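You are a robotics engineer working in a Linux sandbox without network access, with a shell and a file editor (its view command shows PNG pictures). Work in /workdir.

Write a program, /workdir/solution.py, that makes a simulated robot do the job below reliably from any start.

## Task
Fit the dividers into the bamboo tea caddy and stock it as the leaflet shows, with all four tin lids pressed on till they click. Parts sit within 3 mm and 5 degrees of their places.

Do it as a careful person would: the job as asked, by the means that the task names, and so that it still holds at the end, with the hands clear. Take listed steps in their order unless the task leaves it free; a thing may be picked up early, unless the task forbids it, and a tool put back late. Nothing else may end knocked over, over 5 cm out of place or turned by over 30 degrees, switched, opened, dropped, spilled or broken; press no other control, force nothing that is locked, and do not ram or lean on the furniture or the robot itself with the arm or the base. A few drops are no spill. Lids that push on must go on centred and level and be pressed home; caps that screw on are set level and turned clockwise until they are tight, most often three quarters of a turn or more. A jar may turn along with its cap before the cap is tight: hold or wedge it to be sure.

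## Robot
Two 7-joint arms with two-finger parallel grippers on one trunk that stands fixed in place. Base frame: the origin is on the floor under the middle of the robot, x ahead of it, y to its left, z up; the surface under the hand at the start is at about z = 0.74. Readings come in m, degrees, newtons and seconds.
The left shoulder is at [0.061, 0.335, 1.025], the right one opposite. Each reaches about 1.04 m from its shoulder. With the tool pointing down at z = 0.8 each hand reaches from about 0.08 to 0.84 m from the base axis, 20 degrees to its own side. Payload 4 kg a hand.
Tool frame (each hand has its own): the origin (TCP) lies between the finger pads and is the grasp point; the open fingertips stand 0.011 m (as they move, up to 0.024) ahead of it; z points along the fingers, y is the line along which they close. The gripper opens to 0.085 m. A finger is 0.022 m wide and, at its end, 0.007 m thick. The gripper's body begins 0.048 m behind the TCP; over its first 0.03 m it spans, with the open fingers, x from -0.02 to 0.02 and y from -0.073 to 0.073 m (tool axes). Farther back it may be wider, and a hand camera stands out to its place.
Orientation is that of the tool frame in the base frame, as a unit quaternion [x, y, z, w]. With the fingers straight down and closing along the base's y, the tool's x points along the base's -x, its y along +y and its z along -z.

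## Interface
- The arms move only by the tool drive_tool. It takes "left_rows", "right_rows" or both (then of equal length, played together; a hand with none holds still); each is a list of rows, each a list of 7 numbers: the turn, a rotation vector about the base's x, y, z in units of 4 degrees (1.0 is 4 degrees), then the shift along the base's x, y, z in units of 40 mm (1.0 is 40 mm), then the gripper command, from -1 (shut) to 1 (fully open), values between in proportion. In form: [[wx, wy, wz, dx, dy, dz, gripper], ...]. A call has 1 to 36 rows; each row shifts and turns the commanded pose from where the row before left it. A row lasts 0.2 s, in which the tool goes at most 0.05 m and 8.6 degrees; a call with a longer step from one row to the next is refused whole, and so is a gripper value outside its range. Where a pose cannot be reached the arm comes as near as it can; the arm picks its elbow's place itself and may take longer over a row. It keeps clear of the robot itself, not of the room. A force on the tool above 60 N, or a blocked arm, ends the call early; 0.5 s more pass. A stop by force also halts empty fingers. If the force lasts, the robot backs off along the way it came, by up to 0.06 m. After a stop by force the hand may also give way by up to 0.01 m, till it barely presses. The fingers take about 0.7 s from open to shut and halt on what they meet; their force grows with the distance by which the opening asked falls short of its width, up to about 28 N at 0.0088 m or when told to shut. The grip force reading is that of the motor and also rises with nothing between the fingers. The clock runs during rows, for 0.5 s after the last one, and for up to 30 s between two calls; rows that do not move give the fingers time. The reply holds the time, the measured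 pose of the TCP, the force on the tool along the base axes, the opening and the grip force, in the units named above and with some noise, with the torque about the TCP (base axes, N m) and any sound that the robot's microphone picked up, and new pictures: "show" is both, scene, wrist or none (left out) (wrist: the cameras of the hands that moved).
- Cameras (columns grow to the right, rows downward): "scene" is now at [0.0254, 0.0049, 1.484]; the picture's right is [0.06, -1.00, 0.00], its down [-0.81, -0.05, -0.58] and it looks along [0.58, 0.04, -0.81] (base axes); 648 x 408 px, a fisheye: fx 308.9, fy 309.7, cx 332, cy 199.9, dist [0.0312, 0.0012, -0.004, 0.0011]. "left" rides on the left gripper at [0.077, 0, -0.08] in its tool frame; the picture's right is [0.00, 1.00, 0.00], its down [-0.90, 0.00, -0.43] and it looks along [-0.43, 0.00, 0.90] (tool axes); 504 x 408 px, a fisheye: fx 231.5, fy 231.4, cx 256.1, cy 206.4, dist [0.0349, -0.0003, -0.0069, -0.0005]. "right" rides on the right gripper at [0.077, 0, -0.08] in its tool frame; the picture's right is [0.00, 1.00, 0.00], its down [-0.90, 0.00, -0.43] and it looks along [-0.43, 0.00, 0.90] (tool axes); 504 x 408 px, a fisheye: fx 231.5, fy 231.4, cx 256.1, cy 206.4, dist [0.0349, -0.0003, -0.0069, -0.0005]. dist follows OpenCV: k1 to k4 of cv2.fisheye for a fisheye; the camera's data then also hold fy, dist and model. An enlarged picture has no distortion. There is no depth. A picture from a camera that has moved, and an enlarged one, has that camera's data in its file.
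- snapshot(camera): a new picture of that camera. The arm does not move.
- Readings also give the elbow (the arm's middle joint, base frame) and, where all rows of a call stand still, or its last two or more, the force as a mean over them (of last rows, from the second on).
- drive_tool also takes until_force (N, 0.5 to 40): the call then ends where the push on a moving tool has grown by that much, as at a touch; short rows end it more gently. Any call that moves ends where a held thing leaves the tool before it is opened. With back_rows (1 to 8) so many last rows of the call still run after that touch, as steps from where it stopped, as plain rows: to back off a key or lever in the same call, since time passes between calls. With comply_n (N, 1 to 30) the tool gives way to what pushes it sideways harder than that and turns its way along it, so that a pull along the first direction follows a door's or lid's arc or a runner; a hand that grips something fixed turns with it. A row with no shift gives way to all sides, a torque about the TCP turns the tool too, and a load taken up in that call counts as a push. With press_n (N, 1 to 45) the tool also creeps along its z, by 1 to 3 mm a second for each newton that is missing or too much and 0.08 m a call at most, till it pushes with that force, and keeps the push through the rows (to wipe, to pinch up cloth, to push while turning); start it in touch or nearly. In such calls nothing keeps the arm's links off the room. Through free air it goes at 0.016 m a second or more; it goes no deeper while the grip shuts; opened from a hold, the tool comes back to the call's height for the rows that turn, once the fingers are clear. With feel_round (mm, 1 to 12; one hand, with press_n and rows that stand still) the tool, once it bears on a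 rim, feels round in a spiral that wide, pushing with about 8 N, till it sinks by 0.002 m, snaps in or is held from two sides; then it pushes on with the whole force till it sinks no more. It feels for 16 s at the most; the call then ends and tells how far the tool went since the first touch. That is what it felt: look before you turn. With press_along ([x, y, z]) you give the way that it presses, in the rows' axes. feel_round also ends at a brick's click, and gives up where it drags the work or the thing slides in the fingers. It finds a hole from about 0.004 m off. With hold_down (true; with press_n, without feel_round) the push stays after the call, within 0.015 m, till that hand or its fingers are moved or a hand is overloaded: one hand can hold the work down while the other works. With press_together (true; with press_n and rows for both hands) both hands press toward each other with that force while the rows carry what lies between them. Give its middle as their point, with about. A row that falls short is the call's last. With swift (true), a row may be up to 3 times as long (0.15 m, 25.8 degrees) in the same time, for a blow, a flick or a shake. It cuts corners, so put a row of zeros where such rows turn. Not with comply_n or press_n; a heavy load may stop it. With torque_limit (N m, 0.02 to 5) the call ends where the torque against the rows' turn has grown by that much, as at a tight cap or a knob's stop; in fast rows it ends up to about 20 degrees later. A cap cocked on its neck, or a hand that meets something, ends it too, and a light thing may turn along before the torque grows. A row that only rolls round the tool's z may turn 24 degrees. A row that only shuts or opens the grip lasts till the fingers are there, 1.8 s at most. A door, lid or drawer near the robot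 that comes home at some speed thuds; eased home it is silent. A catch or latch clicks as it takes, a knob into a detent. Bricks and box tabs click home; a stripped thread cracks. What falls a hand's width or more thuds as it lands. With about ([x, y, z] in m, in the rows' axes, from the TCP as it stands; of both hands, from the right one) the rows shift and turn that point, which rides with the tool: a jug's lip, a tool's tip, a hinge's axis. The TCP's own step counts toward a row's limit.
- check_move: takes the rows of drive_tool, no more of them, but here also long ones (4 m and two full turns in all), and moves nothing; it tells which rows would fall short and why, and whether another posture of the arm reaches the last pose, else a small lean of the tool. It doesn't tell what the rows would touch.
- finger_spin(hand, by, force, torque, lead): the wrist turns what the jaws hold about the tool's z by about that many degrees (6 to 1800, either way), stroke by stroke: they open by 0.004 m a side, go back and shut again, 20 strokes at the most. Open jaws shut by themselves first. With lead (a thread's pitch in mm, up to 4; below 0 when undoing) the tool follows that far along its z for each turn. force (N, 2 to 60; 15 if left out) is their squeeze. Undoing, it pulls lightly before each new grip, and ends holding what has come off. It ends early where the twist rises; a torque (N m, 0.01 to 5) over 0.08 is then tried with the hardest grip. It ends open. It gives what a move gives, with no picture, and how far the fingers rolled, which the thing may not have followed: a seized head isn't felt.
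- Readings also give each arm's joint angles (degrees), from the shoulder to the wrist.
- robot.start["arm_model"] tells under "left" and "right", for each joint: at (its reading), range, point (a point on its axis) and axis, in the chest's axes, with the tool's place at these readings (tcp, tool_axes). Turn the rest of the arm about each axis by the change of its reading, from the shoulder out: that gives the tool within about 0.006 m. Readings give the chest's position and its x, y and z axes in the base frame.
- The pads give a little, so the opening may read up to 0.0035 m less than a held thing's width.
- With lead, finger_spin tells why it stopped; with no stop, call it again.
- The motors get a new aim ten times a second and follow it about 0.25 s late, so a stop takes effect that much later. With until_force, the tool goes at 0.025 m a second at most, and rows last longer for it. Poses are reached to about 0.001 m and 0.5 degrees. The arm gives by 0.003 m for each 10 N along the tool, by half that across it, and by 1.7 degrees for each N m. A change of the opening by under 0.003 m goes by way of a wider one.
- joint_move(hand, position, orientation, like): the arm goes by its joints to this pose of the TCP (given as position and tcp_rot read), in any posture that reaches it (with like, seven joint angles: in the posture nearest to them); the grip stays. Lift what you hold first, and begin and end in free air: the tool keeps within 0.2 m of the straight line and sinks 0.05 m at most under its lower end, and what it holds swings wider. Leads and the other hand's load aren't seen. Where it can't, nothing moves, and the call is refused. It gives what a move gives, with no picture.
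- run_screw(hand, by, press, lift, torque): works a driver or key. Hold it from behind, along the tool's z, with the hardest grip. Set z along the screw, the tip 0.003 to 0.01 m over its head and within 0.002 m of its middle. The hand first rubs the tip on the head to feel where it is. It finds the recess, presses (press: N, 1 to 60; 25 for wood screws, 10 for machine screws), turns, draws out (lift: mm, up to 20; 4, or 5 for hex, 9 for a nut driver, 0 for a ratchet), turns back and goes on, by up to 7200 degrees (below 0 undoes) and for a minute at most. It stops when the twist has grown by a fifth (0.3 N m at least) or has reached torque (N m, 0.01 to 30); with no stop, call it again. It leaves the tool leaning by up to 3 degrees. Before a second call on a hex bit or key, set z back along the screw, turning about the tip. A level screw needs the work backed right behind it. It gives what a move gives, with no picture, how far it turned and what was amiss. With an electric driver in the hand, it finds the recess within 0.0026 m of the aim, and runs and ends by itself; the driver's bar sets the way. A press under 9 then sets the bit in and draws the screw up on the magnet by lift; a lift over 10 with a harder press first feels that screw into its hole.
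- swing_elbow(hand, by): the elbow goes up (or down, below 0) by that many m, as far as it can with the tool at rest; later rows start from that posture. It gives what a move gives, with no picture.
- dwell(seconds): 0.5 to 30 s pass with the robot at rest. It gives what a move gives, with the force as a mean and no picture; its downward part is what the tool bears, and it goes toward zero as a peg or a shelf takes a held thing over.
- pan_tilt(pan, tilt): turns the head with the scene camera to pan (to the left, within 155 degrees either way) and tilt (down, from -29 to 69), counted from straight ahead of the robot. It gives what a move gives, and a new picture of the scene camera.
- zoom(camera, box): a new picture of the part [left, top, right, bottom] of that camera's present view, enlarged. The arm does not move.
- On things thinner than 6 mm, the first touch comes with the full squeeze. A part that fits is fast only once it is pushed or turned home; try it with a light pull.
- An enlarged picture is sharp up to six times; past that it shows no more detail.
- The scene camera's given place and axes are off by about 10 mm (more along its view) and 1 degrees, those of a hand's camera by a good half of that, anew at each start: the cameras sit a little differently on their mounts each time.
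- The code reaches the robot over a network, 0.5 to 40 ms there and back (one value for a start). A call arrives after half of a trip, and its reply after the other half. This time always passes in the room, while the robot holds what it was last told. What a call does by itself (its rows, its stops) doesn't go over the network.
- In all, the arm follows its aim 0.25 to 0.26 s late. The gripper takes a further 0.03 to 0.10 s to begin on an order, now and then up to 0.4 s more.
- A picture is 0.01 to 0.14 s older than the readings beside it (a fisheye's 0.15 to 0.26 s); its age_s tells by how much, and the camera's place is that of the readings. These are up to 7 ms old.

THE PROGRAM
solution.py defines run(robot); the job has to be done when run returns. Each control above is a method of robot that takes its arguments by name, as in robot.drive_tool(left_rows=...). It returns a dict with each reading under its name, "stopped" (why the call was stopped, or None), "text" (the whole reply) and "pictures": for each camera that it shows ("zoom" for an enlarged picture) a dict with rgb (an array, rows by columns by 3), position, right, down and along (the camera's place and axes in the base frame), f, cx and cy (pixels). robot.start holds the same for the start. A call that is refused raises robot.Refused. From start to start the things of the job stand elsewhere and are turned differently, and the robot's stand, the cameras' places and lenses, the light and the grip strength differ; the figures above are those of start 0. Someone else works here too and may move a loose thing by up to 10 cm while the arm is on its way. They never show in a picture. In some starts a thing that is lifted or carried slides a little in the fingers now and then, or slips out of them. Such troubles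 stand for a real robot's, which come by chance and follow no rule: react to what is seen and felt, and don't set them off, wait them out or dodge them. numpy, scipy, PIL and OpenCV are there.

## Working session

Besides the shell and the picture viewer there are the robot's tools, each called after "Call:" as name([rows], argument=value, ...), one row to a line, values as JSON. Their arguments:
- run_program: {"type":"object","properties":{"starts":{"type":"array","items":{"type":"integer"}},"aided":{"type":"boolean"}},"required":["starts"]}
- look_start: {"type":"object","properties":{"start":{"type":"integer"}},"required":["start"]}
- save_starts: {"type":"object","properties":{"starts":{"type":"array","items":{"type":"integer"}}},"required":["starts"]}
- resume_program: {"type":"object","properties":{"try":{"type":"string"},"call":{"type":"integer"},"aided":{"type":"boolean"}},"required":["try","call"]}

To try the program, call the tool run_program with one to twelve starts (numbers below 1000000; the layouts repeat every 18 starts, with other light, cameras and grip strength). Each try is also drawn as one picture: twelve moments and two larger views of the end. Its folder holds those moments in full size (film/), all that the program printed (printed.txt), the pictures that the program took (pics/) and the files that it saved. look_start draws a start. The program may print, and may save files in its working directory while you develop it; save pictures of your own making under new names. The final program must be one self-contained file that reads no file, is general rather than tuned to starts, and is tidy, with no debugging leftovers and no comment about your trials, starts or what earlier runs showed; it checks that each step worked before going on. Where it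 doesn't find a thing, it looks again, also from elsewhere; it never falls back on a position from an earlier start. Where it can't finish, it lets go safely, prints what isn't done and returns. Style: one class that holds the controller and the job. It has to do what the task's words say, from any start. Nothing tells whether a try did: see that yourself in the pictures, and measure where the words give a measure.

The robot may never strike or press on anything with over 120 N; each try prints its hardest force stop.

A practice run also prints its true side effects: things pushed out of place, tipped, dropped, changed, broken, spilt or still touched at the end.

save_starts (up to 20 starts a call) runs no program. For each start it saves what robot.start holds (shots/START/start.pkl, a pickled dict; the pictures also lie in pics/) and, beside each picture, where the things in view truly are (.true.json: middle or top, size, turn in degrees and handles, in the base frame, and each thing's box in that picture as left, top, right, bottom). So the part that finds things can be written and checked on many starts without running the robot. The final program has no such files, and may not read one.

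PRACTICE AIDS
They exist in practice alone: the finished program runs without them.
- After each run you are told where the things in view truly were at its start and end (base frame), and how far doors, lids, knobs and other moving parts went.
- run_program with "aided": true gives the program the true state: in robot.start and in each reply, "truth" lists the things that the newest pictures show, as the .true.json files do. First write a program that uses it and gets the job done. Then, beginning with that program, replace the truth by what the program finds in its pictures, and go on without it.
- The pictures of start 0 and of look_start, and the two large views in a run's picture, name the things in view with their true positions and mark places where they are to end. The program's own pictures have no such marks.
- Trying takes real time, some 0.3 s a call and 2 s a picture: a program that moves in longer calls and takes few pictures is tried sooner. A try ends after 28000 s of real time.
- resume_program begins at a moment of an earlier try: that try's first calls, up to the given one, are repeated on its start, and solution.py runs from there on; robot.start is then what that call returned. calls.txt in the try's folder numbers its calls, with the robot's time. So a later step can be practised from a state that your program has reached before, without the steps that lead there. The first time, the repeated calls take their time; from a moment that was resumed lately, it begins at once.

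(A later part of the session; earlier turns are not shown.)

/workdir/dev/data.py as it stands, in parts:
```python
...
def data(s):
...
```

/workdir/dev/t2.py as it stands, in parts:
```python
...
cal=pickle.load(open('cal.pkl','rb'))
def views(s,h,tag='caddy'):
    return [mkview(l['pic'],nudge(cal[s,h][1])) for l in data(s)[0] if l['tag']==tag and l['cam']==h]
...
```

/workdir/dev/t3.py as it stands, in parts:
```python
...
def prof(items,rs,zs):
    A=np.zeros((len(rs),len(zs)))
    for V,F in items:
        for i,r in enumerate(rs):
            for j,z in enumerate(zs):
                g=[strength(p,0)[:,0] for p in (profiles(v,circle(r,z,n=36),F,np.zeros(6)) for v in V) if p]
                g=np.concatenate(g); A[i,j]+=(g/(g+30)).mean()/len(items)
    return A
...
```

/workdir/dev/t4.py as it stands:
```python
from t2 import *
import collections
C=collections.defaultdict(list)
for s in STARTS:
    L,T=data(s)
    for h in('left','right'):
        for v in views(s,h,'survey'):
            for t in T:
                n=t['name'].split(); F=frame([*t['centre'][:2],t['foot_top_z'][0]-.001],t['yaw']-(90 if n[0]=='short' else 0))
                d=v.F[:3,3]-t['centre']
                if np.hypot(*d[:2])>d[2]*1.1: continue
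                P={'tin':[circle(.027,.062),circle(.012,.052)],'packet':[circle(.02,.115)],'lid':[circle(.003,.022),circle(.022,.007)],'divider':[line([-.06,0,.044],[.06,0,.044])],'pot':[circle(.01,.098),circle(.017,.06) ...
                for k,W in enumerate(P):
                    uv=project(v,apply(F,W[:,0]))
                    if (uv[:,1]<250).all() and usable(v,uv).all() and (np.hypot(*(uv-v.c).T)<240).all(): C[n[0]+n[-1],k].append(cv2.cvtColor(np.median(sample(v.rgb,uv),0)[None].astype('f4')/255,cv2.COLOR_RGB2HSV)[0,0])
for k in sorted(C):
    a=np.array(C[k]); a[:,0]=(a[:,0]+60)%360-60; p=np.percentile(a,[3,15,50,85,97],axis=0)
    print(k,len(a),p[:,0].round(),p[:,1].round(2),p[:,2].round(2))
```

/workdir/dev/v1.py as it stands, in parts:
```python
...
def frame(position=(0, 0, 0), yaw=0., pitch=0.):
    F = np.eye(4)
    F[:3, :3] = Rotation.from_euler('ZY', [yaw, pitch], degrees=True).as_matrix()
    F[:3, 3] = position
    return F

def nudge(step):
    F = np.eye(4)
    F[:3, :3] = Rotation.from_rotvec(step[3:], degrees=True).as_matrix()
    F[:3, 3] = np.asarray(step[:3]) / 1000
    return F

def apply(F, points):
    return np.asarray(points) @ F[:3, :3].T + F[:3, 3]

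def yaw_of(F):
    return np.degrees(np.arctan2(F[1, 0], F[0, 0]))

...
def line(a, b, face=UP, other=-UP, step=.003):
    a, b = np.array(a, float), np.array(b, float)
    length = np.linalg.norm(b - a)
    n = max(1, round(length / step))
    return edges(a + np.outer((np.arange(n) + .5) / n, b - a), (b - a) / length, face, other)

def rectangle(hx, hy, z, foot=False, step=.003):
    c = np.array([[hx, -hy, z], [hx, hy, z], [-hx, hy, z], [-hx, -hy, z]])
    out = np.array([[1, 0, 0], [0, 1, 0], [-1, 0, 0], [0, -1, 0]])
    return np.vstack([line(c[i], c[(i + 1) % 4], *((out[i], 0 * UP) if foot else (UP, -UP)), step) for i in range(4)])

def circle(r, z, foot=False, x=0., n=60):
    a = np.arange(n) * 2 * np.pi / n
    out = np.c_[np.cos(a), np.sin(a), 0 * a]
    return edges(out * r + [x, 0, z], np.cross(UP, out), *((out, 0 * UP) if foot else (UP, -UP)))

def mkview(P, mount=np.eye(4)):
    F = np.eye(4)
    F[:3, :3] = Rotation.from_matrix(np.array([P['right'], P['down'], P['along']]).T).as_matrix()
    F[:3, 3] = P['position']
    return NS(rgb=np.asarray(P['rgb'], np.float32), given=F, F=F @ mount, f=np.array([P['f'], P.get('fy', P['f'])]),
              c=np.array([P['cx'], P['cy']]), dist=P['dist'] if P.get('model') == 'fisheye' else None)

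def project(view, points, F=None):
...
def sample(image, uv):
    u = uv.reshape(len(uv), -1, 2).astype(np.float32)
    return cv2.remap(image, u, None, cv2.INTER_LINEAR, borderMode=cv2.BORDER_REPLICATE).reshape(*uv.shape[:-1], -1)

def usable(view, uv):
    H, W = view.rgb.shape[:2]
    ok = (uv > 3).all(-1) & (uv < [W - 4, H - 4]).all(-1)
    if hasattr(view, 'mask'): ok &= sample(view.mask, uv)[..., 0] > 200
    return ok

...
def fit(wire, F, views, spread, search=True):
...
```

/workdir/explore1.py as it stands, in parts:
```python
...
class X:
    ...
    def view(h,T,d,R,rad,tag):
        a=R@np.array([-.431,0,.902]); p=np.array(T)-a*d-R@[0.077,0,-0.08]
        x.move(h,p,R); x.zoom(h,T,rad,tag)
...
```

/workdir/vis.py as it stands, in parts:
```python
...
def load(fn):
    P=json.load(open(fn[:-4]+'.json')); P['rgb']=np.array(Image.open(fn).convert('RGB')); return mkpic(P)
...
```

```bash
cd /workdir/dev && sed -i 's/uv),0)\[None\]/uv),0)[None,None]/' t4.py && python3 t4.py; cat > t3b.py <<'EOF'
exec(open('t3.py').read().split('ims=[]')[0])
G=cal[17,'left'][0]; V=views(17,'left'); items=[]
for t in data(17)[1]:
    if 'lid' in t['name']: print(t['centre'])
for c in ([.555,.052],[.53,.145]):
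    f=fit(circle(.0285,0),frame([*c,G[2,3]+.007]),V,[15,15,2,0,0,0]); print(f.F[:3,3]-[0,0,G[2,3]],f.quality); F=f.F.copy(); F[2,3]=G[2,3]; items.append((V,F))
rs=np.arange(.004,.032,.0005); zs=np.arange(0,.03,.001); A=prof(items,rs,zs)
print([(round(rs[i]*1e3,1).item(),round(zs[j]*1e3).__int__(),round(A[i,j],2).item()) for i,j in zip(*np.nonzero((A==maximum_filter(A,3))&(A>.45)))])
EOF
python3 t3b.py
```

```text
('bamboocaddy', 0) 25 [30. 31. 33. 36. 38.] [0.45 0.49 0.54 0.61 0.64] [0.61 0.64 0.72 0.81 0.91]
('blacktin', 0) 30 [-1. 15. 25. 35. 68.] [0.02 0.11 0.21 0.29 0.36] [0.17 0.2  0.25 0.33 0.35]
('blacktin', 1) 36 [11. 12. 15. 17. 19.] [0.31 0.32 0.38 0.46 0.5 ] [0.2  0.23 0.31 0.35 0.36]
('bluetin', 0) 27 [215. 216. 219. 223. 232.] [0.2  0.25 0.34 0.44 0.54] [0.45 0.49 0.6  0.69 0.76]
('bluetin', 1) 28 [  9.  26.  76. 190. 207.] [0.   0.01 0.04 0.07 0.13] [0.76 0.87 0.98 1.   1.  ]
('greenpacket', 0) 33 [116. 123. 129. 132. 134.] [0.5  0.52 0.54 0.56 0.57] [0.41 0.47 0.58 0.69 0.77]
('longdivider', 0) 26 [23. 24. 26. 30. 31.] [0.3  0.35 0.42 0.5  0.62] [0.39 0.45 0.51 0.6  0.67]
('orangetin', 0) 28 [19. 21. 23. 24. 26.] [0.5  0.55 0.61 0.65 0.71] [0.61 0.66 0.7  0.81 0.87]
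('orangetin', 1) 30 [12. 13. 15. 17. 18.] [0.4  0.42 0.46 0.52 0.57] [0.3  0.32 0.38 0.43 0.45]
('pinktin', 0) 22 [-17. -11.  -5.   8.  11.] [0.17 0.2  0.28 0.33 0.4 ] [0.66 0.74 0.86 0.93 0.95]
('pinktin', 1) 28 [36. 40. 47. 58. 60.] [0.03 0.06 0.12 0.25 0.29] [0.79 0.86 0.96 1.   1.  ]
('purplepacket', 0) 27 [266. 268. 272. 281. 288.] [0.51 0.52 0.55 0.56 0.57] [0.42 0.52 0.7  0.8  0.84]
('redpacket', 0) 28 [-0.  0.  1.  3.  3.] [0.66 0.67 0.71 0.74 0.77] [0.64 0.67 0.83 0.92 0.99]
('shortdivider', 0) 81 [22. 23. 26. 29. 38.] [0.23 0.29 0.38 0.47 0.6 ] [0.29 0.36 0.42 0.52 0.64]
('stirrerpot', 0) 40 [34. 36. 40. 44. 46.] [0.29 0.34 0.4  0.46 0.52] [0.31 0.32 0.41 0.57 0.78]
('stirrerpot', 1) 40 [29. 32. 40. 51. 56.] [0.06 0.13 0.26 0.37 0.45] [0.25 0.29 0.36 0.49 0.56]
('tinlid', 0) 58 [20. 21. 23. 25. 26.] [0.32 0.37 0.45 0.51 0.55] [0.39 0.41 0.49 0.59 0.66]
('tinlid', 1) 56 [-35.  23. 178. 217. 277.] [0.   0.   0.04 0.09 0.18] [0.47 0.55 0.89 1.   1.  ]
('yellowpacket', 0) 23 [45. 47. 54. 59. 60.] [0.6  0.69 0.76 0.83 0.84] [0.8  0.85 0.99 1.   1.  ]
[0.551, -0.202, 0.755]
[0.693, -0.457, 0.752]
[0.55551679 0.04780145 0.00587325] 0.7209558550612492
[0.51834179 0.16430657 0.00515171] 0.7062018259692219
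[(7.0, 22, 0.7), (9.0, 17, 0.79), (10.0, 13, 0.78), (28.5, 5, 0.84), (30.0, 1, 0.61)]
```

```bash
cd /workdir/dev && cat > v2.py <<'EOF'
from v1 import *
def patch(r0, r1, z):
    return np.vstack([circle(r, z, n=16) for r in np.linspace(r0, r1, 3)])
ANY = (0, 360)
def tin(body, powder):
    return NS(half=(.0285, .0285), height=.062, turn=0,
              cues=[(np.vstack([circle(.0285, .062), circle(.0255, .062)]), None), (circle(.027, .062), body), (patch(.004, .014, .052), powder)],
              wire=np.vstack([circle(.0285, .062), circle(.0255, .062), circle(.0285, 0, True)]))
def packet(colour):
    return NS(half=(.028, .028), height=.115, turn=90, cues=[(rectangle(.028, .028, .115), None), (patch(.008, .024, .115), colour)],
              wire=np.vstack([rectangle(.028, .028, .115), rectangle(.028, .028, 0, True)]))
def divider(h):
    return NS(half=(h, .0025), height=.044, turn=180, cues=[(rectangle(h, .0025, .044), None), (line([-h, 0, .044], [h, 0, .044]), BROWN)],
              wire=np.vstack([rectangle(h, .0025, .044)]))
BROWN = (23, 12, .25, .7, .2, .68)
DARK = (15, 14, .2, .65, .1, .5)
WHITE = (0, 180, 0, .18, .72, 1)
RIM=np.vstack([rectangle(.1455,.0765,.044,step=.004),rectangle(.1355,.0665,.044,step=.004)])
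def across(t): return line([.147*t, -.2125, .265*t], [.147*t, .2125, .265*t],step=.006)
KINDS = {
 'black': tin((0, 180, 0, .4, 0, .3), DARK),
 'blue': tin((218, 16, .22, 1, .2, 1), (0, 180, 0, .2, .65, 1)),
 'orange': tin((21, 8, .5, 1, .4, 1), DARK),
 'pink': tin((-8, 18, .17, .6, .5, 1), (45, 40, 0, .33, .65, 1)),
 'red': packet((0, 10, .55, 1, .4, 1)), 'green': packet((128, 22, .45, 1, .25, 1)), 'yellow': packet((52, 12, .55, 1, .6, 1)), 'purple': packet((275, 22, .4, 1, .3, 1)),
 'lid': NS(half=(.0285, .0285), height=.023, turn=0, cues=[(circle(.0285, .0055), None), (circle(.009, .018), None), (patch(.002, .006, .018), BROWN), (patch(.018, .025, .0055), (0, 180, 0, .16, .3, 1))],
           wire=np.vstack([circle(.0285, .0055), circle(.009, .018,n=20)])),
 'pot': NS(half=(.02, .02), height=.098, turn=0, cues=[(circle(.0115, .097), None), (circle(.0195, .06), None), (patch(.003, .011, .097), (40, 10, .25, .65, .1, 1))],
           wire=np.vstack([circle(.0195, .06), circle(.0115, .097,n=30), circle(.02, 0, True)])),
 'long': divider(.139), 'short': divider(.07),
 'caddy': NS(turn=180, cues=[(RIM, None), (np.vstack([rectangle(.14, .071, .044), rectangle(.1, .03, .044)]), (33, 8, .4, .8, .4, 1))], wire=RIM),
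 'leaflet': NS(turn=360, cues=[(across(0), None), (across(1), None), (across(.3), WHITE), (across(.6), WHITE), (across(.95), WHITE)],
     wire=np.vstack([across(0), across(1)]+[line([0, y, 0], [.147, y, .265],step=.006) for y in (-.2125, .2125)])),
}
def finger_boxes(gap):
    tip = np.sqrt(.0575 ** 2 - (gap / 2 - .0057) ** 2) - .033
    g = gap / 2
    one = np.array([[[-.011, g, tip - .04], [.011, g + .008, tip]], [[-.011, g, tip - .045], [.011, g + .014, tip - .006]],
                    [[-.02, g - .005, tip - .065], [.02, g + .033, tip - .04]], [[-.02, 0, -.09], [.02, g + .033, -.05]]])
    return np.vstack([one, one * [1, -1, 1]])
CUBE = np.array([[a, b, c] for a in (0, .5, 1) for b in (0, .5, 1) for c in (0, .5, 1)])
def blank(view, points):
    points = points[(points - view.F[:3, 3]) @ view.F[:3, 2] > .005]
    if len(points) > 2:
        cv2.fillConvexPoly(view.mask, cv2.convexHull(project(view, points).clip(-5000, 5000).astype(np.int32)), 0)
def masks(view, tool, gap):
    H, W = view.rgb.shape[:2]
    view.mask = np.full((H, W), 255, np.uint8)
    if view.dist is not None:
        y, x = np.mgrid[:H, :W]
        view.mask[np.hypot(x - view.c[0], y - view.c[1]) > 1.08 * view.f[0]] = 0
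    if tool is not None:
        for lo, hi in finger_boxes(gap): blank(view, apply(tool, lo + CUBE * (hi - lo)))
    view.mask = cv2.erode(view.mask, np.ones((7, 7)))
    return view

def likeness(hsv, colour):
    hue, width, s0, s1, v0, v1 = colour
    h, s, v = hsv.transpose(2, 0, 1)
    off = np.maximum.reduce([(abs((h - hue + 180) % 360 - 180) - width) / 8, (s0 - s) / .1, (s - s1) / .1, (v0 - v) / .1, (v - v1) / .1])
    return np.clip(1 - off, 0, 1)

def plan_view(view, lo, hi, z, res):
    key = (*lo, *hi, round(z, 4), res)
    cache = view.__dict__.setdefault('cache', {})
    if key not in cache:
        y, x = np.mgrid[lo[1]:hi[1]:res, lo[0]:hi[0]:res]
        X = np.stack([x, y, np.full_like(x, z)], -1)
        eye = view.F[:3, 3] - X
        uv = project(view, X)
        steep = eye[..., 2] / np.linalg.norm(eye, axis=2)
        w = (usable(view, uv) * np.clip(steep - .4, 0, 1) ** 2).astype(np.float32)
        rgb = sample(view.rgb, uv)
        gx, gy = cv2.Scharr(rgb, -1, 1, 0) / 16, cv2.Scharr(rgb, -1, 0, 1) / 16
        e = np.dstack([(gx * gx - gy * gy).sum(2), 2 * (gx * gy).sum(2)])
        cache[key] = w, cv2.cvtColor(rgb / 255, cv2.COLOR_RGB2HSV), e / (np.linalg.norm(e, axis=2, keepdims=True) + 25 ** 2)
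    return cache[key]

def search(kind, views, lo, hi, z, res=.002, count=3):
    maps = []
    for wire, colour in kind.cues:
        layers = [plan_view(v, lo, hi, z + wire[0, 0, 2], res) for v in views]
        total = sum(w for w, _, _ in layers) + 1e-3
        maps.append(sum(w[..., None] * (e if colour is None else likeness(hsv, colour)[..., None]) for w, hsv, e in layers) / total[..., None])
    size = max(np.linalg.norm(w[:, 0, :2], axis=1).max() for w, _ in kind.cues)
    R = int(size / res) + 2
    best = np.zeros(maps[0].shape[:2]); yaws = best.copy()
    for yaw in np.arange(0, max(kind.turn, 1), np.degrees(1.5 * res / size)):
        if kind.turn == 360 and 40 < yaw < 320: continue
        score, F = 1., frame(yaw=yaw)
        for (wire, colour), M in zip(kind.cues, maps):
            at = np.round(apply(F, wire[:, 0])[:, :2] / res).astype(int) + R
            tx, ty, _ = apply(F, wire[:, 1]).T
            s = 0
            for k, value in enumerate([ty * ty - tx * tx, -2 * tx * ty] if colour is None else [1.]):
                K = np.zeros((2 * R + 1, 2 * R + 1), np.float32)
                np.add.at(K, (at[:, 1], at[:, 0]), value / len(at))
                s = s + cv2.filter2D(np.ascontiguousarray(M[..., k]), -1, K, borderType=cv2.BORDER_CONSTANT)
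            score = score * np.maximum(s, 0)
        yaws[score > best] = yaw
        best = np.maximum(best, score)
    out = []
    for _ in range(count):
        i, j = np.unravel_index(best.argmax(), best.shape)
        F = frame([lo[0] + j * res, lo[1] + i * res, z], yaws[i, j])
        out.append((best[i, j] ** (1 / len(maps)), F))
        hx, hy = np.array(getattr(kind,'half',(.1,.1))) * [1.6 if kind.turn == 180 else 1, 1] + .015
        cv2.fillConvexPoly(best, ((apply(F, [[hx, hy, 0], [-hx, hy, 0], [-hx, -hy, 0], [hx, -hy, 0]])[:, :2] - lo) / res).astype(np.int32), 0)
    return out
EOF
cat > t5.py <<'EOF'
from v2 import *; from data import *; import time
cal=pickle.load(open('cal.pkl','rb'))
def tool(l): F=np.eye(4); F[:3,3],F[:3,:3]=l['tool']; return F
def views(s,tag):
    return [masks(mkview(l['pic'],nudge(cal[s,l['cam']][1])),tool(l),l['gap']) for l in data(s)[0] if l['tag']==tag]
if __name__=='__main__':
  out={}; ims=[]
  for s in STARTS:
    L,T=data(s); t=time.time()
    v=masks(mkview([l for l in L if l['tag']=='scene'][0]['pic']),None,0)
    c=search(KINDS['caddy'],[v],(.2,-.8),(1.15,.8),.74,.004); G=cal[s,'left'][0]
    l=search(KINDS['leaflet'],[v],(.4,-.7),(1.3,.7),.74,.006)
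    V=views(s,'survey')
    f=fit(KINDS['leaflet'].wire,l[0][1],[v],[15,15,0,0,0,3]); g=fit(KINDS['leaflet'].wire,f.F,V,[15,15,2,0,1,2])
    print(s,[round(a,2).item() for a,_ in c],((c[0][1]-G)[:2,3]*1e3).round(),round(yaw_of(c[0][1])-yaw_of(G)),'leaf',[round(a,2).item() for a,_ in l],l[0][1][:2,3].round(3),round(f.quality,2),f.F[:2,3].round(3),round(yaw_of(f.F)),round(g.quality,2),g.F[:3,3].round(3),Rotation.from_matrix(g.F[:3,:3]).as_euler('ZYX',True).round(1),round(time.time()-t,1))
    out[s]=g.F
    im=v.rgb.astype('u1').copy()
    for u in project(v,apply(f.F,KINDS['leaflet'].wire[:,0])): cv2.circle(im,tuple(u.astype(int)),1,(255,0,0),-1)
    ims.append(im[20:220,180:460])
  pickle.dump(out,open('leaf.pkl','wb'))
  ims+=[ims[0]*0]; cv2.imwrite('../tmp/a.png',np.vstack([np.hstack(ims[i:i+5]) for i in(0,5,10)])[...,::-1])
EOF
python3 t5.py
```

```text
0 [0.85, 0.38, 0.31] [5. 5.] 180 leaf [0.73, 0.55, 0.52] [0.826 0.2  ] 0.63 [0.82  0.215] 8 0.64 [0.804 0.205 0.741] [ 7.4 -0.   0. ] 1.6
1 [0.81, 0.32, 0.3] [ 24. -17.] 180 leaf [0.61, 0.52, 0.46] [ 0.88  -0.058] 0.62 [ 0.883 -0.067] 5 0.66 [ 0.827 -0.035  0.746] [4.7 0.8 0. ] 1.7
2 [0.79, 0.3, 0.28] [12. 24.] 178 leaf [0.57, 0.45, 0.37] [0.88  0.116] 0.62 [0.879 0.1  ] -5 0.36 [0.834 0.088 0.745] [-4.  -0.3 -0. ] 1.7
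4 [0.79, 0.29, 0.27] [16.  7.] 181 leaf [0.51, 0.39, 0.34] [0.868 0.11 ] 0.6 [0.863 0.107] -2 0.51 [0.836 0.1   0.746] [-3.  1. -0.] 1.7
5 [0.84, 0.31, 0.3] [-3.  9.] 180 leaf [0.67, 0.5, 0.5] [0.73  0.038] 0.31 [0.736 0.035] -5 0.45 [0.74  0.024 0.743] [-2.8 -0.3 -0. ] 1.8
6 [0.78, 0.39, 0.3] [ -8. -20.] 2 leaf [0.58, 0.44, 0.42] [0.718 0.074] 0.44 [0.711 0.067] 0 0.5 [0.741 0.107 0.744] [-0.3  0.9 -0. ] 1.8
7 [0.83, 0.59, 0.56] [ 14. -14.] 182 leaf [0.67, 0.48, 0.46] [0.808 0.092] 0.88 [0.807 0.09 ] 6 0.51 [0.787 0.102 0.745] [ 4.2  0.1 -0. ] 1.7
9 [0.84, 0.3, 0.25] [ 2. -6.] 0 leaf [0.75, 0.55, 0.52] [0.7   0.002] 0.6 [ 0.696 -0.001] 3 0.51 [0.685 0.005 0.745] [ 1.6  0.4 -0. ] 1.7
11 [0.85, 0.3, 0.27] [-26.   9.] 179 leaf [0.76, 0.57, 0.55] [0.67  0.044] 0.45 [0.67  0.049] -7 0.5 [0.694 0.048 0.744] [-6.9  0.1  0. ] 1.7
13 [0.84, 0.52, 0.51] [ 35. -11.] 180 leaf [0.63, 0.46, 0.46] [0.802 0.014] 0.49 [0.8   0.016] -2 0.48 [0.748 0.036 0.743] [-0.7 -0.   0. ] 1.7
14 [0.86, 0.35, 0.34] [-2. 11.] 181 leaf [0.81, 0.62, 0.57] [0.754 0.128] 0.78 [0.748 0.13 ] -1 0.57 [0.741 0.121 0.745] [ 0.3 -0.1 -0. ] 1.7
15 [0.82, 0.28, 0.28] [-16.  24.] 180 leaf [0.6, 0.44, 0.43] [0.814 0.14 ] 0.48 [0.803 0.153] 1 0.58 [0.835 0.117 0.745] [1.4 1.4 0. ] 1.7
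16 [0.81, 0.35, 0.29] [-7.  1.] 179 leaf [0.62, 0.48, 0.47] [ 0.766 -0.088] 0.43 [ 0.77 -0.09] 6 0.49 [ 0.795 -0.097  0.745] [6.8 0.6 0. ] 1.7
17 [0.7, 0.37, 0.3] [-18.  13.] 181 leaf [0.68, 0.56, 0.53] [0.898 0.092] 0.8 [0.901 0.11 ] -3 0.65 [0.901 0.094 0.746] [-2.9  0.1 -0. ] 1.6
```

View /workdir/tmp/a.png

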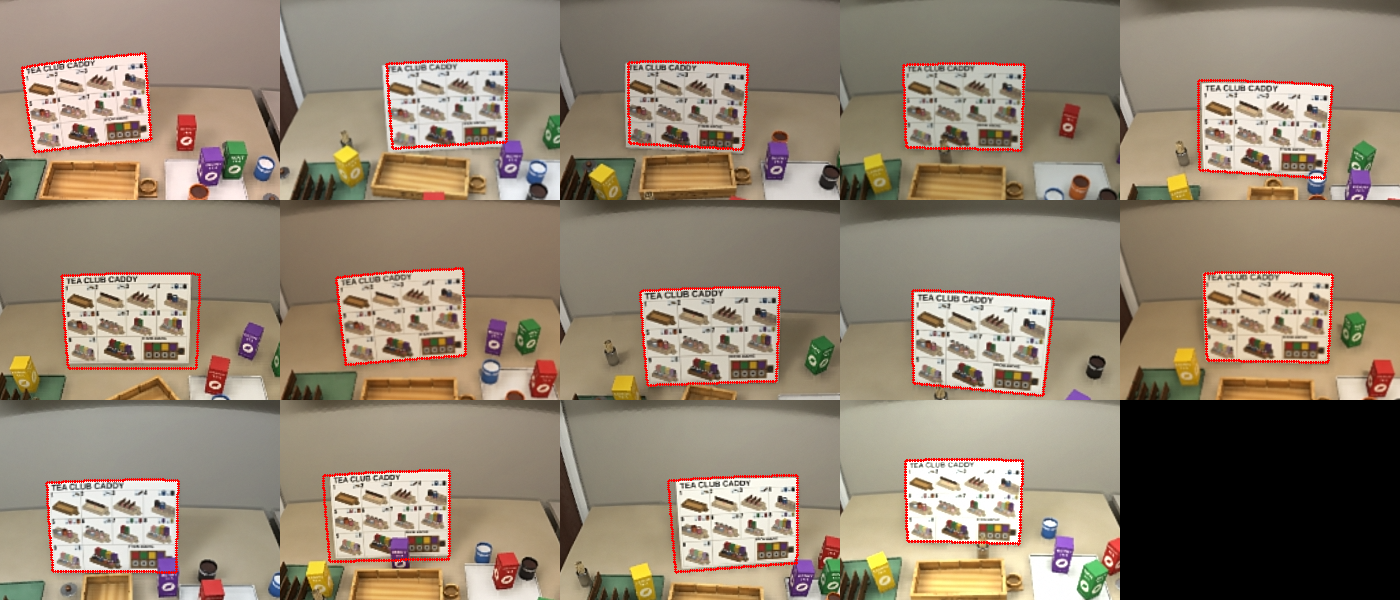

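```bash
cd /workdir/dev && cat > t6.py <<'EOF'
from t5 import *
leaf=pickle.load(open('leaf.pkl','rb'))
def tkey(t):
    n=t['name'].split(); return {'tin':'lid','stirrer':'pot','bamboo':'caddy'}.get(n[0],n[0])
for s in STARTS:
    L,T=data(s); t0=time.time(); V=views(s,'survey'); z=cal[s,'left'][0][2,3]
    for v in V: blank(v,apply(leaf[s],KINDS['leaflet'].wire[:,0]*[1,.96,1]+[.01,0,.0]))
    out=[]
    for k,K in KINDS.items():
        if k in('caddy','leaflet'): continue
        n={'lid':4,'short':3}.get(k,1)
        c=search(K,V,(.22,-.72),(1.1,.82),z+.002,.002 if K.turn<180 else .003,n+(1 if k!='short' else 3))
        tt=[t for t in T if tkey(t)==k]; o=[]
        for sc,F in c[:n]:
            f=fit(K.wire,F,V,[2,2,2,0,0,2 if K.turn else 0])
            e=min((f.F[:3,3]-[*t['centre'][:2],t['foot_top_z'][0]-.001] for t in tt),key=np.linalg.norm)*1e3
            o.append(f"{sc*100:.0f}q{f.quality*100:.0f}"+('' if abs(e).max()<2.2 or (k=='lid' and abs(e).max()>50) else str(e.round().astype(int))))
        out.append(f"{k[:3]} "+','.join(o)+f"/{c[n][0]*100:.0f}")
    print(s,' '.join(out),round(time.time()-t0))
EOF
python3 t6.py
```

```text
0 bla 68q40/46 blu 84q45/19 ora 88q45/28 pin 88q45/33 red 91q56/26 gre 88q65/23 yel 93q62/25 pur 89q55/17 lid 89q68,87q52,87q54,85q55/35 pot 59q42/32 lon 86q51[  359 -1041    -3]/84 sho 88q60,88q47[ 431 -926   -3],86q45[311 194  -4]/86 11
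1 bla 81q37/51 blu 84q40/31 ora 86q49[0 1 2]/17 pin 83q43/28 red 91q59/27 gre 83q63/23 yel 87q60/34 pur 81q62/23 lid 85q58[0 1 4],84q64,83q60,76q55[0 1 4]/32 pot 64q53/29 lon 81q64/59 sho 83q66,82q62[-68  37   0],82q63[67 40  0]/78 10
2 bla 82q32/38 blu 84q44/23 ora 85q39/23 pin 87q44/19 red 87q53/21 gre 82q57/18 yel 91q49/26 pur 86q48/23 lid 81q47[2 0 3],80q50,79q42[0 0 4],77q48/30 pot 61q39/35 lon 80q42/72 sho 84q53,83q41[ 6 38 -1],81q43/76 10
4 bla 81q39[ 0  2 -1]/39 blu 90q49/29 ora 88q46/27 pin 85q46/24 red 86q59/34 gre 88q59/32 yel 86q60/35 pur 86q66/17 lid 90q62,85q57,84q62,81q51[1 2 4]/32 pot 69q49[1 2 3]/32 lon 78q46/72 sho 83q57,82q18[393 169  -2],80q52/78 10
5 bla 80q38/40 blu 88q44/26 ora 90q47/27 pin 88q43/36 red 87q63/36 gre 82q54/22 yel 86q54/38 pur 80q57/28 lid 89q53[0 0 3],84q56,82q52,79q49[1 1 4]/26 pot 64q46/31 lon 86q49/74 sho 86q53[-5 37 -2],84q57,84q61/81 10
6 bla 70q39/38 blu 86q43/29 ora 86q39/20 pin 82q45/26 red 89q55/18 gre 80q46/30 yel 89q47/33 pur 76q51/24 lid 91q52,81q41,80q47,78q51/32 pot 55q44[1 0 2]/51 lon 77q49/76 sho 88q31[389 196  -2],86q56,85q56/82 10
7 bla 81q36[ 3  2 -2]/56 blu 76q44[3 2 0]/21 ora 89q47[3 2 0]/29 pin 75q39[ 3  2 -1]/23 red 83q61[3 2 0]/34 gre 82q50/23 yel 89q68[1 2 0]/26 pur 81q57[3 2 0]/14 lid 86q56[4 3 1],85q56[3 2 1],83q59,76q54/26 pot 68q50[3 2 1]/44 lon 87q26[-192 -680   -5]/86 sho 88q24[-192 -578   -4],88q32[-191 -761   -4],86q64/86 10
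9 bla 85q36/46 blu 85q46[-1  1  2]/16 ora 91q43/28 pin 86q52/30 red 87q62/38 gre 79q60/24 yel 84q54/26 pur 88q71/26 lid 87q54,81q50,74q45,63q52[-5 -5 -1]/30 pot 64q45/38 lon 85q48/78 sho 86q53[ 5 38 -1],82q65,81q55/80 10
11 bla 76q38/40 blu 85q50/28 ora 91q44/27 pin 79q45/26 red 88q62/37 gre 90q60/27 yel 26q20[ 16 -84  -2]/24 pur 85q61/24 lid 87q61,84q50[1 0 2],69q52[ 2 -3  1],59q56/31 pot 64q48/39 lon 83q62/73 sho 88q69,85q66[ 4 38  0],83q63/82 11
13 bla 80q40/45 blu 69q52/14 ora 93q54/34 pin 78q49/22 red 89q73/29 gre 82q65/19 yel 84q62/28 pur 91q80/17 lid 90q66[-1  0  3],86q58,82q72,61q45[0 1 2]/32 pot 65q48[2 1 3]/47 lon 84q55[ -62 -424   -8]/82 sho 86q54[ -62 -289   -8],84q65,83q28[-216   65   -2]/83 10
14 bla 79q38/45 blu 91q46[2 1 3]/25 ora 86q48[0 0 2]/17 pin 89q44[ 3  0 -1]/25 red 85q60/21 gre 81q61/21 yel 92q58/24 pur 89q60/29 lid 84q57[0 1 3],84q52,80q60,71q45[2 0 1]/27 pot 60q49[0 1 3]/38 lon 78q65/61 sho 79q81,79q80,78q67[-8 38 -2]/75 11
15 bla 79q39/50 blu 81q47/24 ora 92q50/21 pin 84q55/30 red 85q68/28 gre 88q72/29 yel 88q59/33 pur 89q63/23 lid 86q60[0 0 4],85q64,84q56,78q62[1 0 4]/26 pot 56q45[0 0 2]/36 lon 82q32[  321 -1101    -2]/78 sho 84q76,82q72,81q38[ 364 -987   -2]/81 10
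16 bla 88q38/48 blu 91q39/29 ora 86q44/18 pin 86q46/24 red 88q56/23 gre 83q55/31 yel 86q58/33 pur 84q59/29 lid 87q64[2 1 3],76q49,71q51,61q47/37 pot 69q47/37 lon 75q57/68 sho 85q60,81q64,79q59[ 3 40  0]/75 10
17 bla 73q47/43 blu 88q50/24 ora 86q50/21 pin 74q43/19 red 86q53/23 gre 86q72/32 yel 89q69/39 pur 86q66/32 lid 88q61[0 0 2],88q61,84q55,76q58[1 1 3]/33 pot 69q51/29 lon 82q27[311 132  -2]/79 sho 87q31[378 170  -2],84q74,81q62/81 9
```

```bash
cd /workdir/dev && python3 - <<'EOF'
s=open('v2.py').read()
a=s.index('def divider(h)'); b=s.index('BROWN =')
s=s[:a]+'''def posts(hx, hy, z0, z1, x=0., step=.003):
    return np.vstack([line([x + a * hx, b * hy, z0], [x + a * hx, b * hy, z1], a * np.array([1, 0, 0]), b * np.array([0, 1, 0]), step) for a in (1, -1) for b in (1, -1)])
def sides(r, z0, z1):
    out = circle(1, 0, n=72)[:, 0]
    return np.vstack([line(r * (a + b) / 2 + z0 * UP, r * (a + b) / 2 + z1 * UP, a, b, .005) for a, b in zip(out, np.roll(out, 1, 0))])
def divider(h):
    mid = lambda a, b, z: line([a, 0, z], [b, 0, z])
    return NS(half=(h, .0025), height=.044, turn=180, cues=[(rectangle(h, .0025, .044), None), (mid(-h, h, .044), BROWN), (mid(-h, h, .02), WALNUT),
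        (mid(h + .004, h + .016, .044), WALNUT + (-1,)), (mid(-h - .016, -h - .004, .044), WALNUT + (-1,)), (mid(h - .016, h - .002, .044), WALNUT), (mid(-h + .002, -h + .016, .044), WALNUT)],
              wire=np.vstack([rectangle(h, .0025, .044), posts(h, .0025, 0, .044, step=.002)] + [line([x, -.002, .044], [x, .002, .044], step=.0005) for x in (h, -h)]))
WALNUT = (20, 14, .28, 1, 0, .62)
'''+s[b:]
s=s.replace("hue, width, s0, s1, v0, v1 = colour","hue, width, s0, s1, v0, v1 = colour[:6]").replace("return np.clip(1 - off, 0, 1)","return np.clip(1 - off if len(colour) == 6 else off, 0, 1)")
s=s.replace("(patch(.003, .011, .097), (40, 10, .25, .65, .1, 1))]","(patch(.003, .011, .097), (40, 8, .25, .65, .1, 1)), (patch(.002, .009, .08), (40, 8, .3, .7, .1, .7)), (circle(.0165, .06), (0, 180, 0, 1, 0, .45))]")
s=s.replace("circle(.0285, 0, True)]))","circle(.0285, 0, True), sides(.0285, 0, .062)]))").replace("rectangle(.028, .028, 0, True)]))","rectangle(.028, .028, 0, True), posts(.028, .028, 0, .115, step=.005)]))")
open('v2.py','w').write(s)
s=open('t6.py').read()
s=s.replace("if k in('caddy','leaflet'): continue","if k not in sys.argv[1:]: continue").replace("abs(e).max()<2.2","abs(e).max()<3.5").replace('''f"/{c[n][0]*100:.0f}")''','''f"/{c[n][0]*100:.0f}{c[n][1][:2,3].round(2)}")''')
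open('t6.py','w').write(s)
EOF
python3 t6.py pot long short black
```

```text
0 bla 68q42/46[ 0.37 -0.52] pot 65q43/39[0.6  0.65] lon 88q61/77[0.7 0.2] sho 93q58,92q55,90q57/78[0.71 0.14] 10
1 bla 81q40/51[1.02 0.62] pot 73q53/37[ 1.02 -0.25] lon 89q67/62[0.61 0.05] sho 85q58,82q58,81q58/76[0.52 0.45] 10
2 bla 82q33/38[0.95 0.79] pot 70q39/37[ 0.94 -0.6 ] lon 90q46/73[0.78 0.06] sho 89q45,87q40,73q36[  82 -440   -5]/72[0.75 0.13] 10
4 bla 81q40/39[1.05 0.67] pot 75q49/41[ 0.97 -0.55] lon 84q53/63[0.73 0.1 ] sho 88q57,84q47,78q42/72[0.67 0.53] 10
5 bla 80q36/40[0.86 0.62] pot 70q46/40[ 0.89 -0.6 ] lon 92q47/73[ 0.51 -0.08] sho 91q51,90q54,88q52/82[0.44 0.45] 9
6 bla 70q37/38[0.31 0.12] pot 66q44/53[0.43 0.22] lon 85q53/70[0.59 0.13] sho 92q49,86q49,85q48/76[0.43 0.11] 9
7 bla 81q41/56[ 0.27 -0.4 ] pot 72q50/50[ 0.9  -0.56] lon 90q59/69[ 0.38 -0.19] sho 94q65,93q58,89q49/74[ 0.24 -0.22] 9
9 bla 85q39/46[0.62 0.63] pot 74q45/42[0.68 0.06] lon 92q44/76[0.55 0.11] sho 92q45,92q49,91q54/77[0.62 0.11] 9
11 bla 76q39/40[0.9  0.63] pot 73q48/45[ 0.49 -0.15] lon 92q57/78[0.44 0.03] sho 93q67,92q66,90q63/81[ 0.44 -0.03] 9
13 bla 80q42/45[0.28 0.03] pot 69q49/45[ 1.03 -0.15] lon 86q57/76[0.48 0.01] sho 92q57,91q56,89q57/78[ 0.5  -0.03] 9
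14 bla 79q38/45[0.92 0.71] pot 70q49/46[ 1.01 -0.03] lon 85q66/68[0.55 0.18] sho 90q76,83q73,81q59[-71  33  -1]/80[0.61 0.19] 9
15 bla 79q40/50[ 0.3 -0.1] pot 68q46/50[ 0.91 -0.55] lon 80q56/65[ 0.88 -0.54] sho 94q72,89q67,80q55/75[0.68 0.52] 10
16 bla 88q43/48[0.94 0.79] pot 66q47/40[ 0.56 -0.18] lon 76q58/61[ 0.66 -0.01] sho 87q55,87q55,76q50/72[0.64 0.39] 9
17 bla 73q50/43[0.9  0.66] pot 76q51/35[ 0.9  -0.56] lon 83q66/62[0.62 0.08] sho 91q69,87q60,87q59[66 43 -1]/86[0.57 0.51] 9
```

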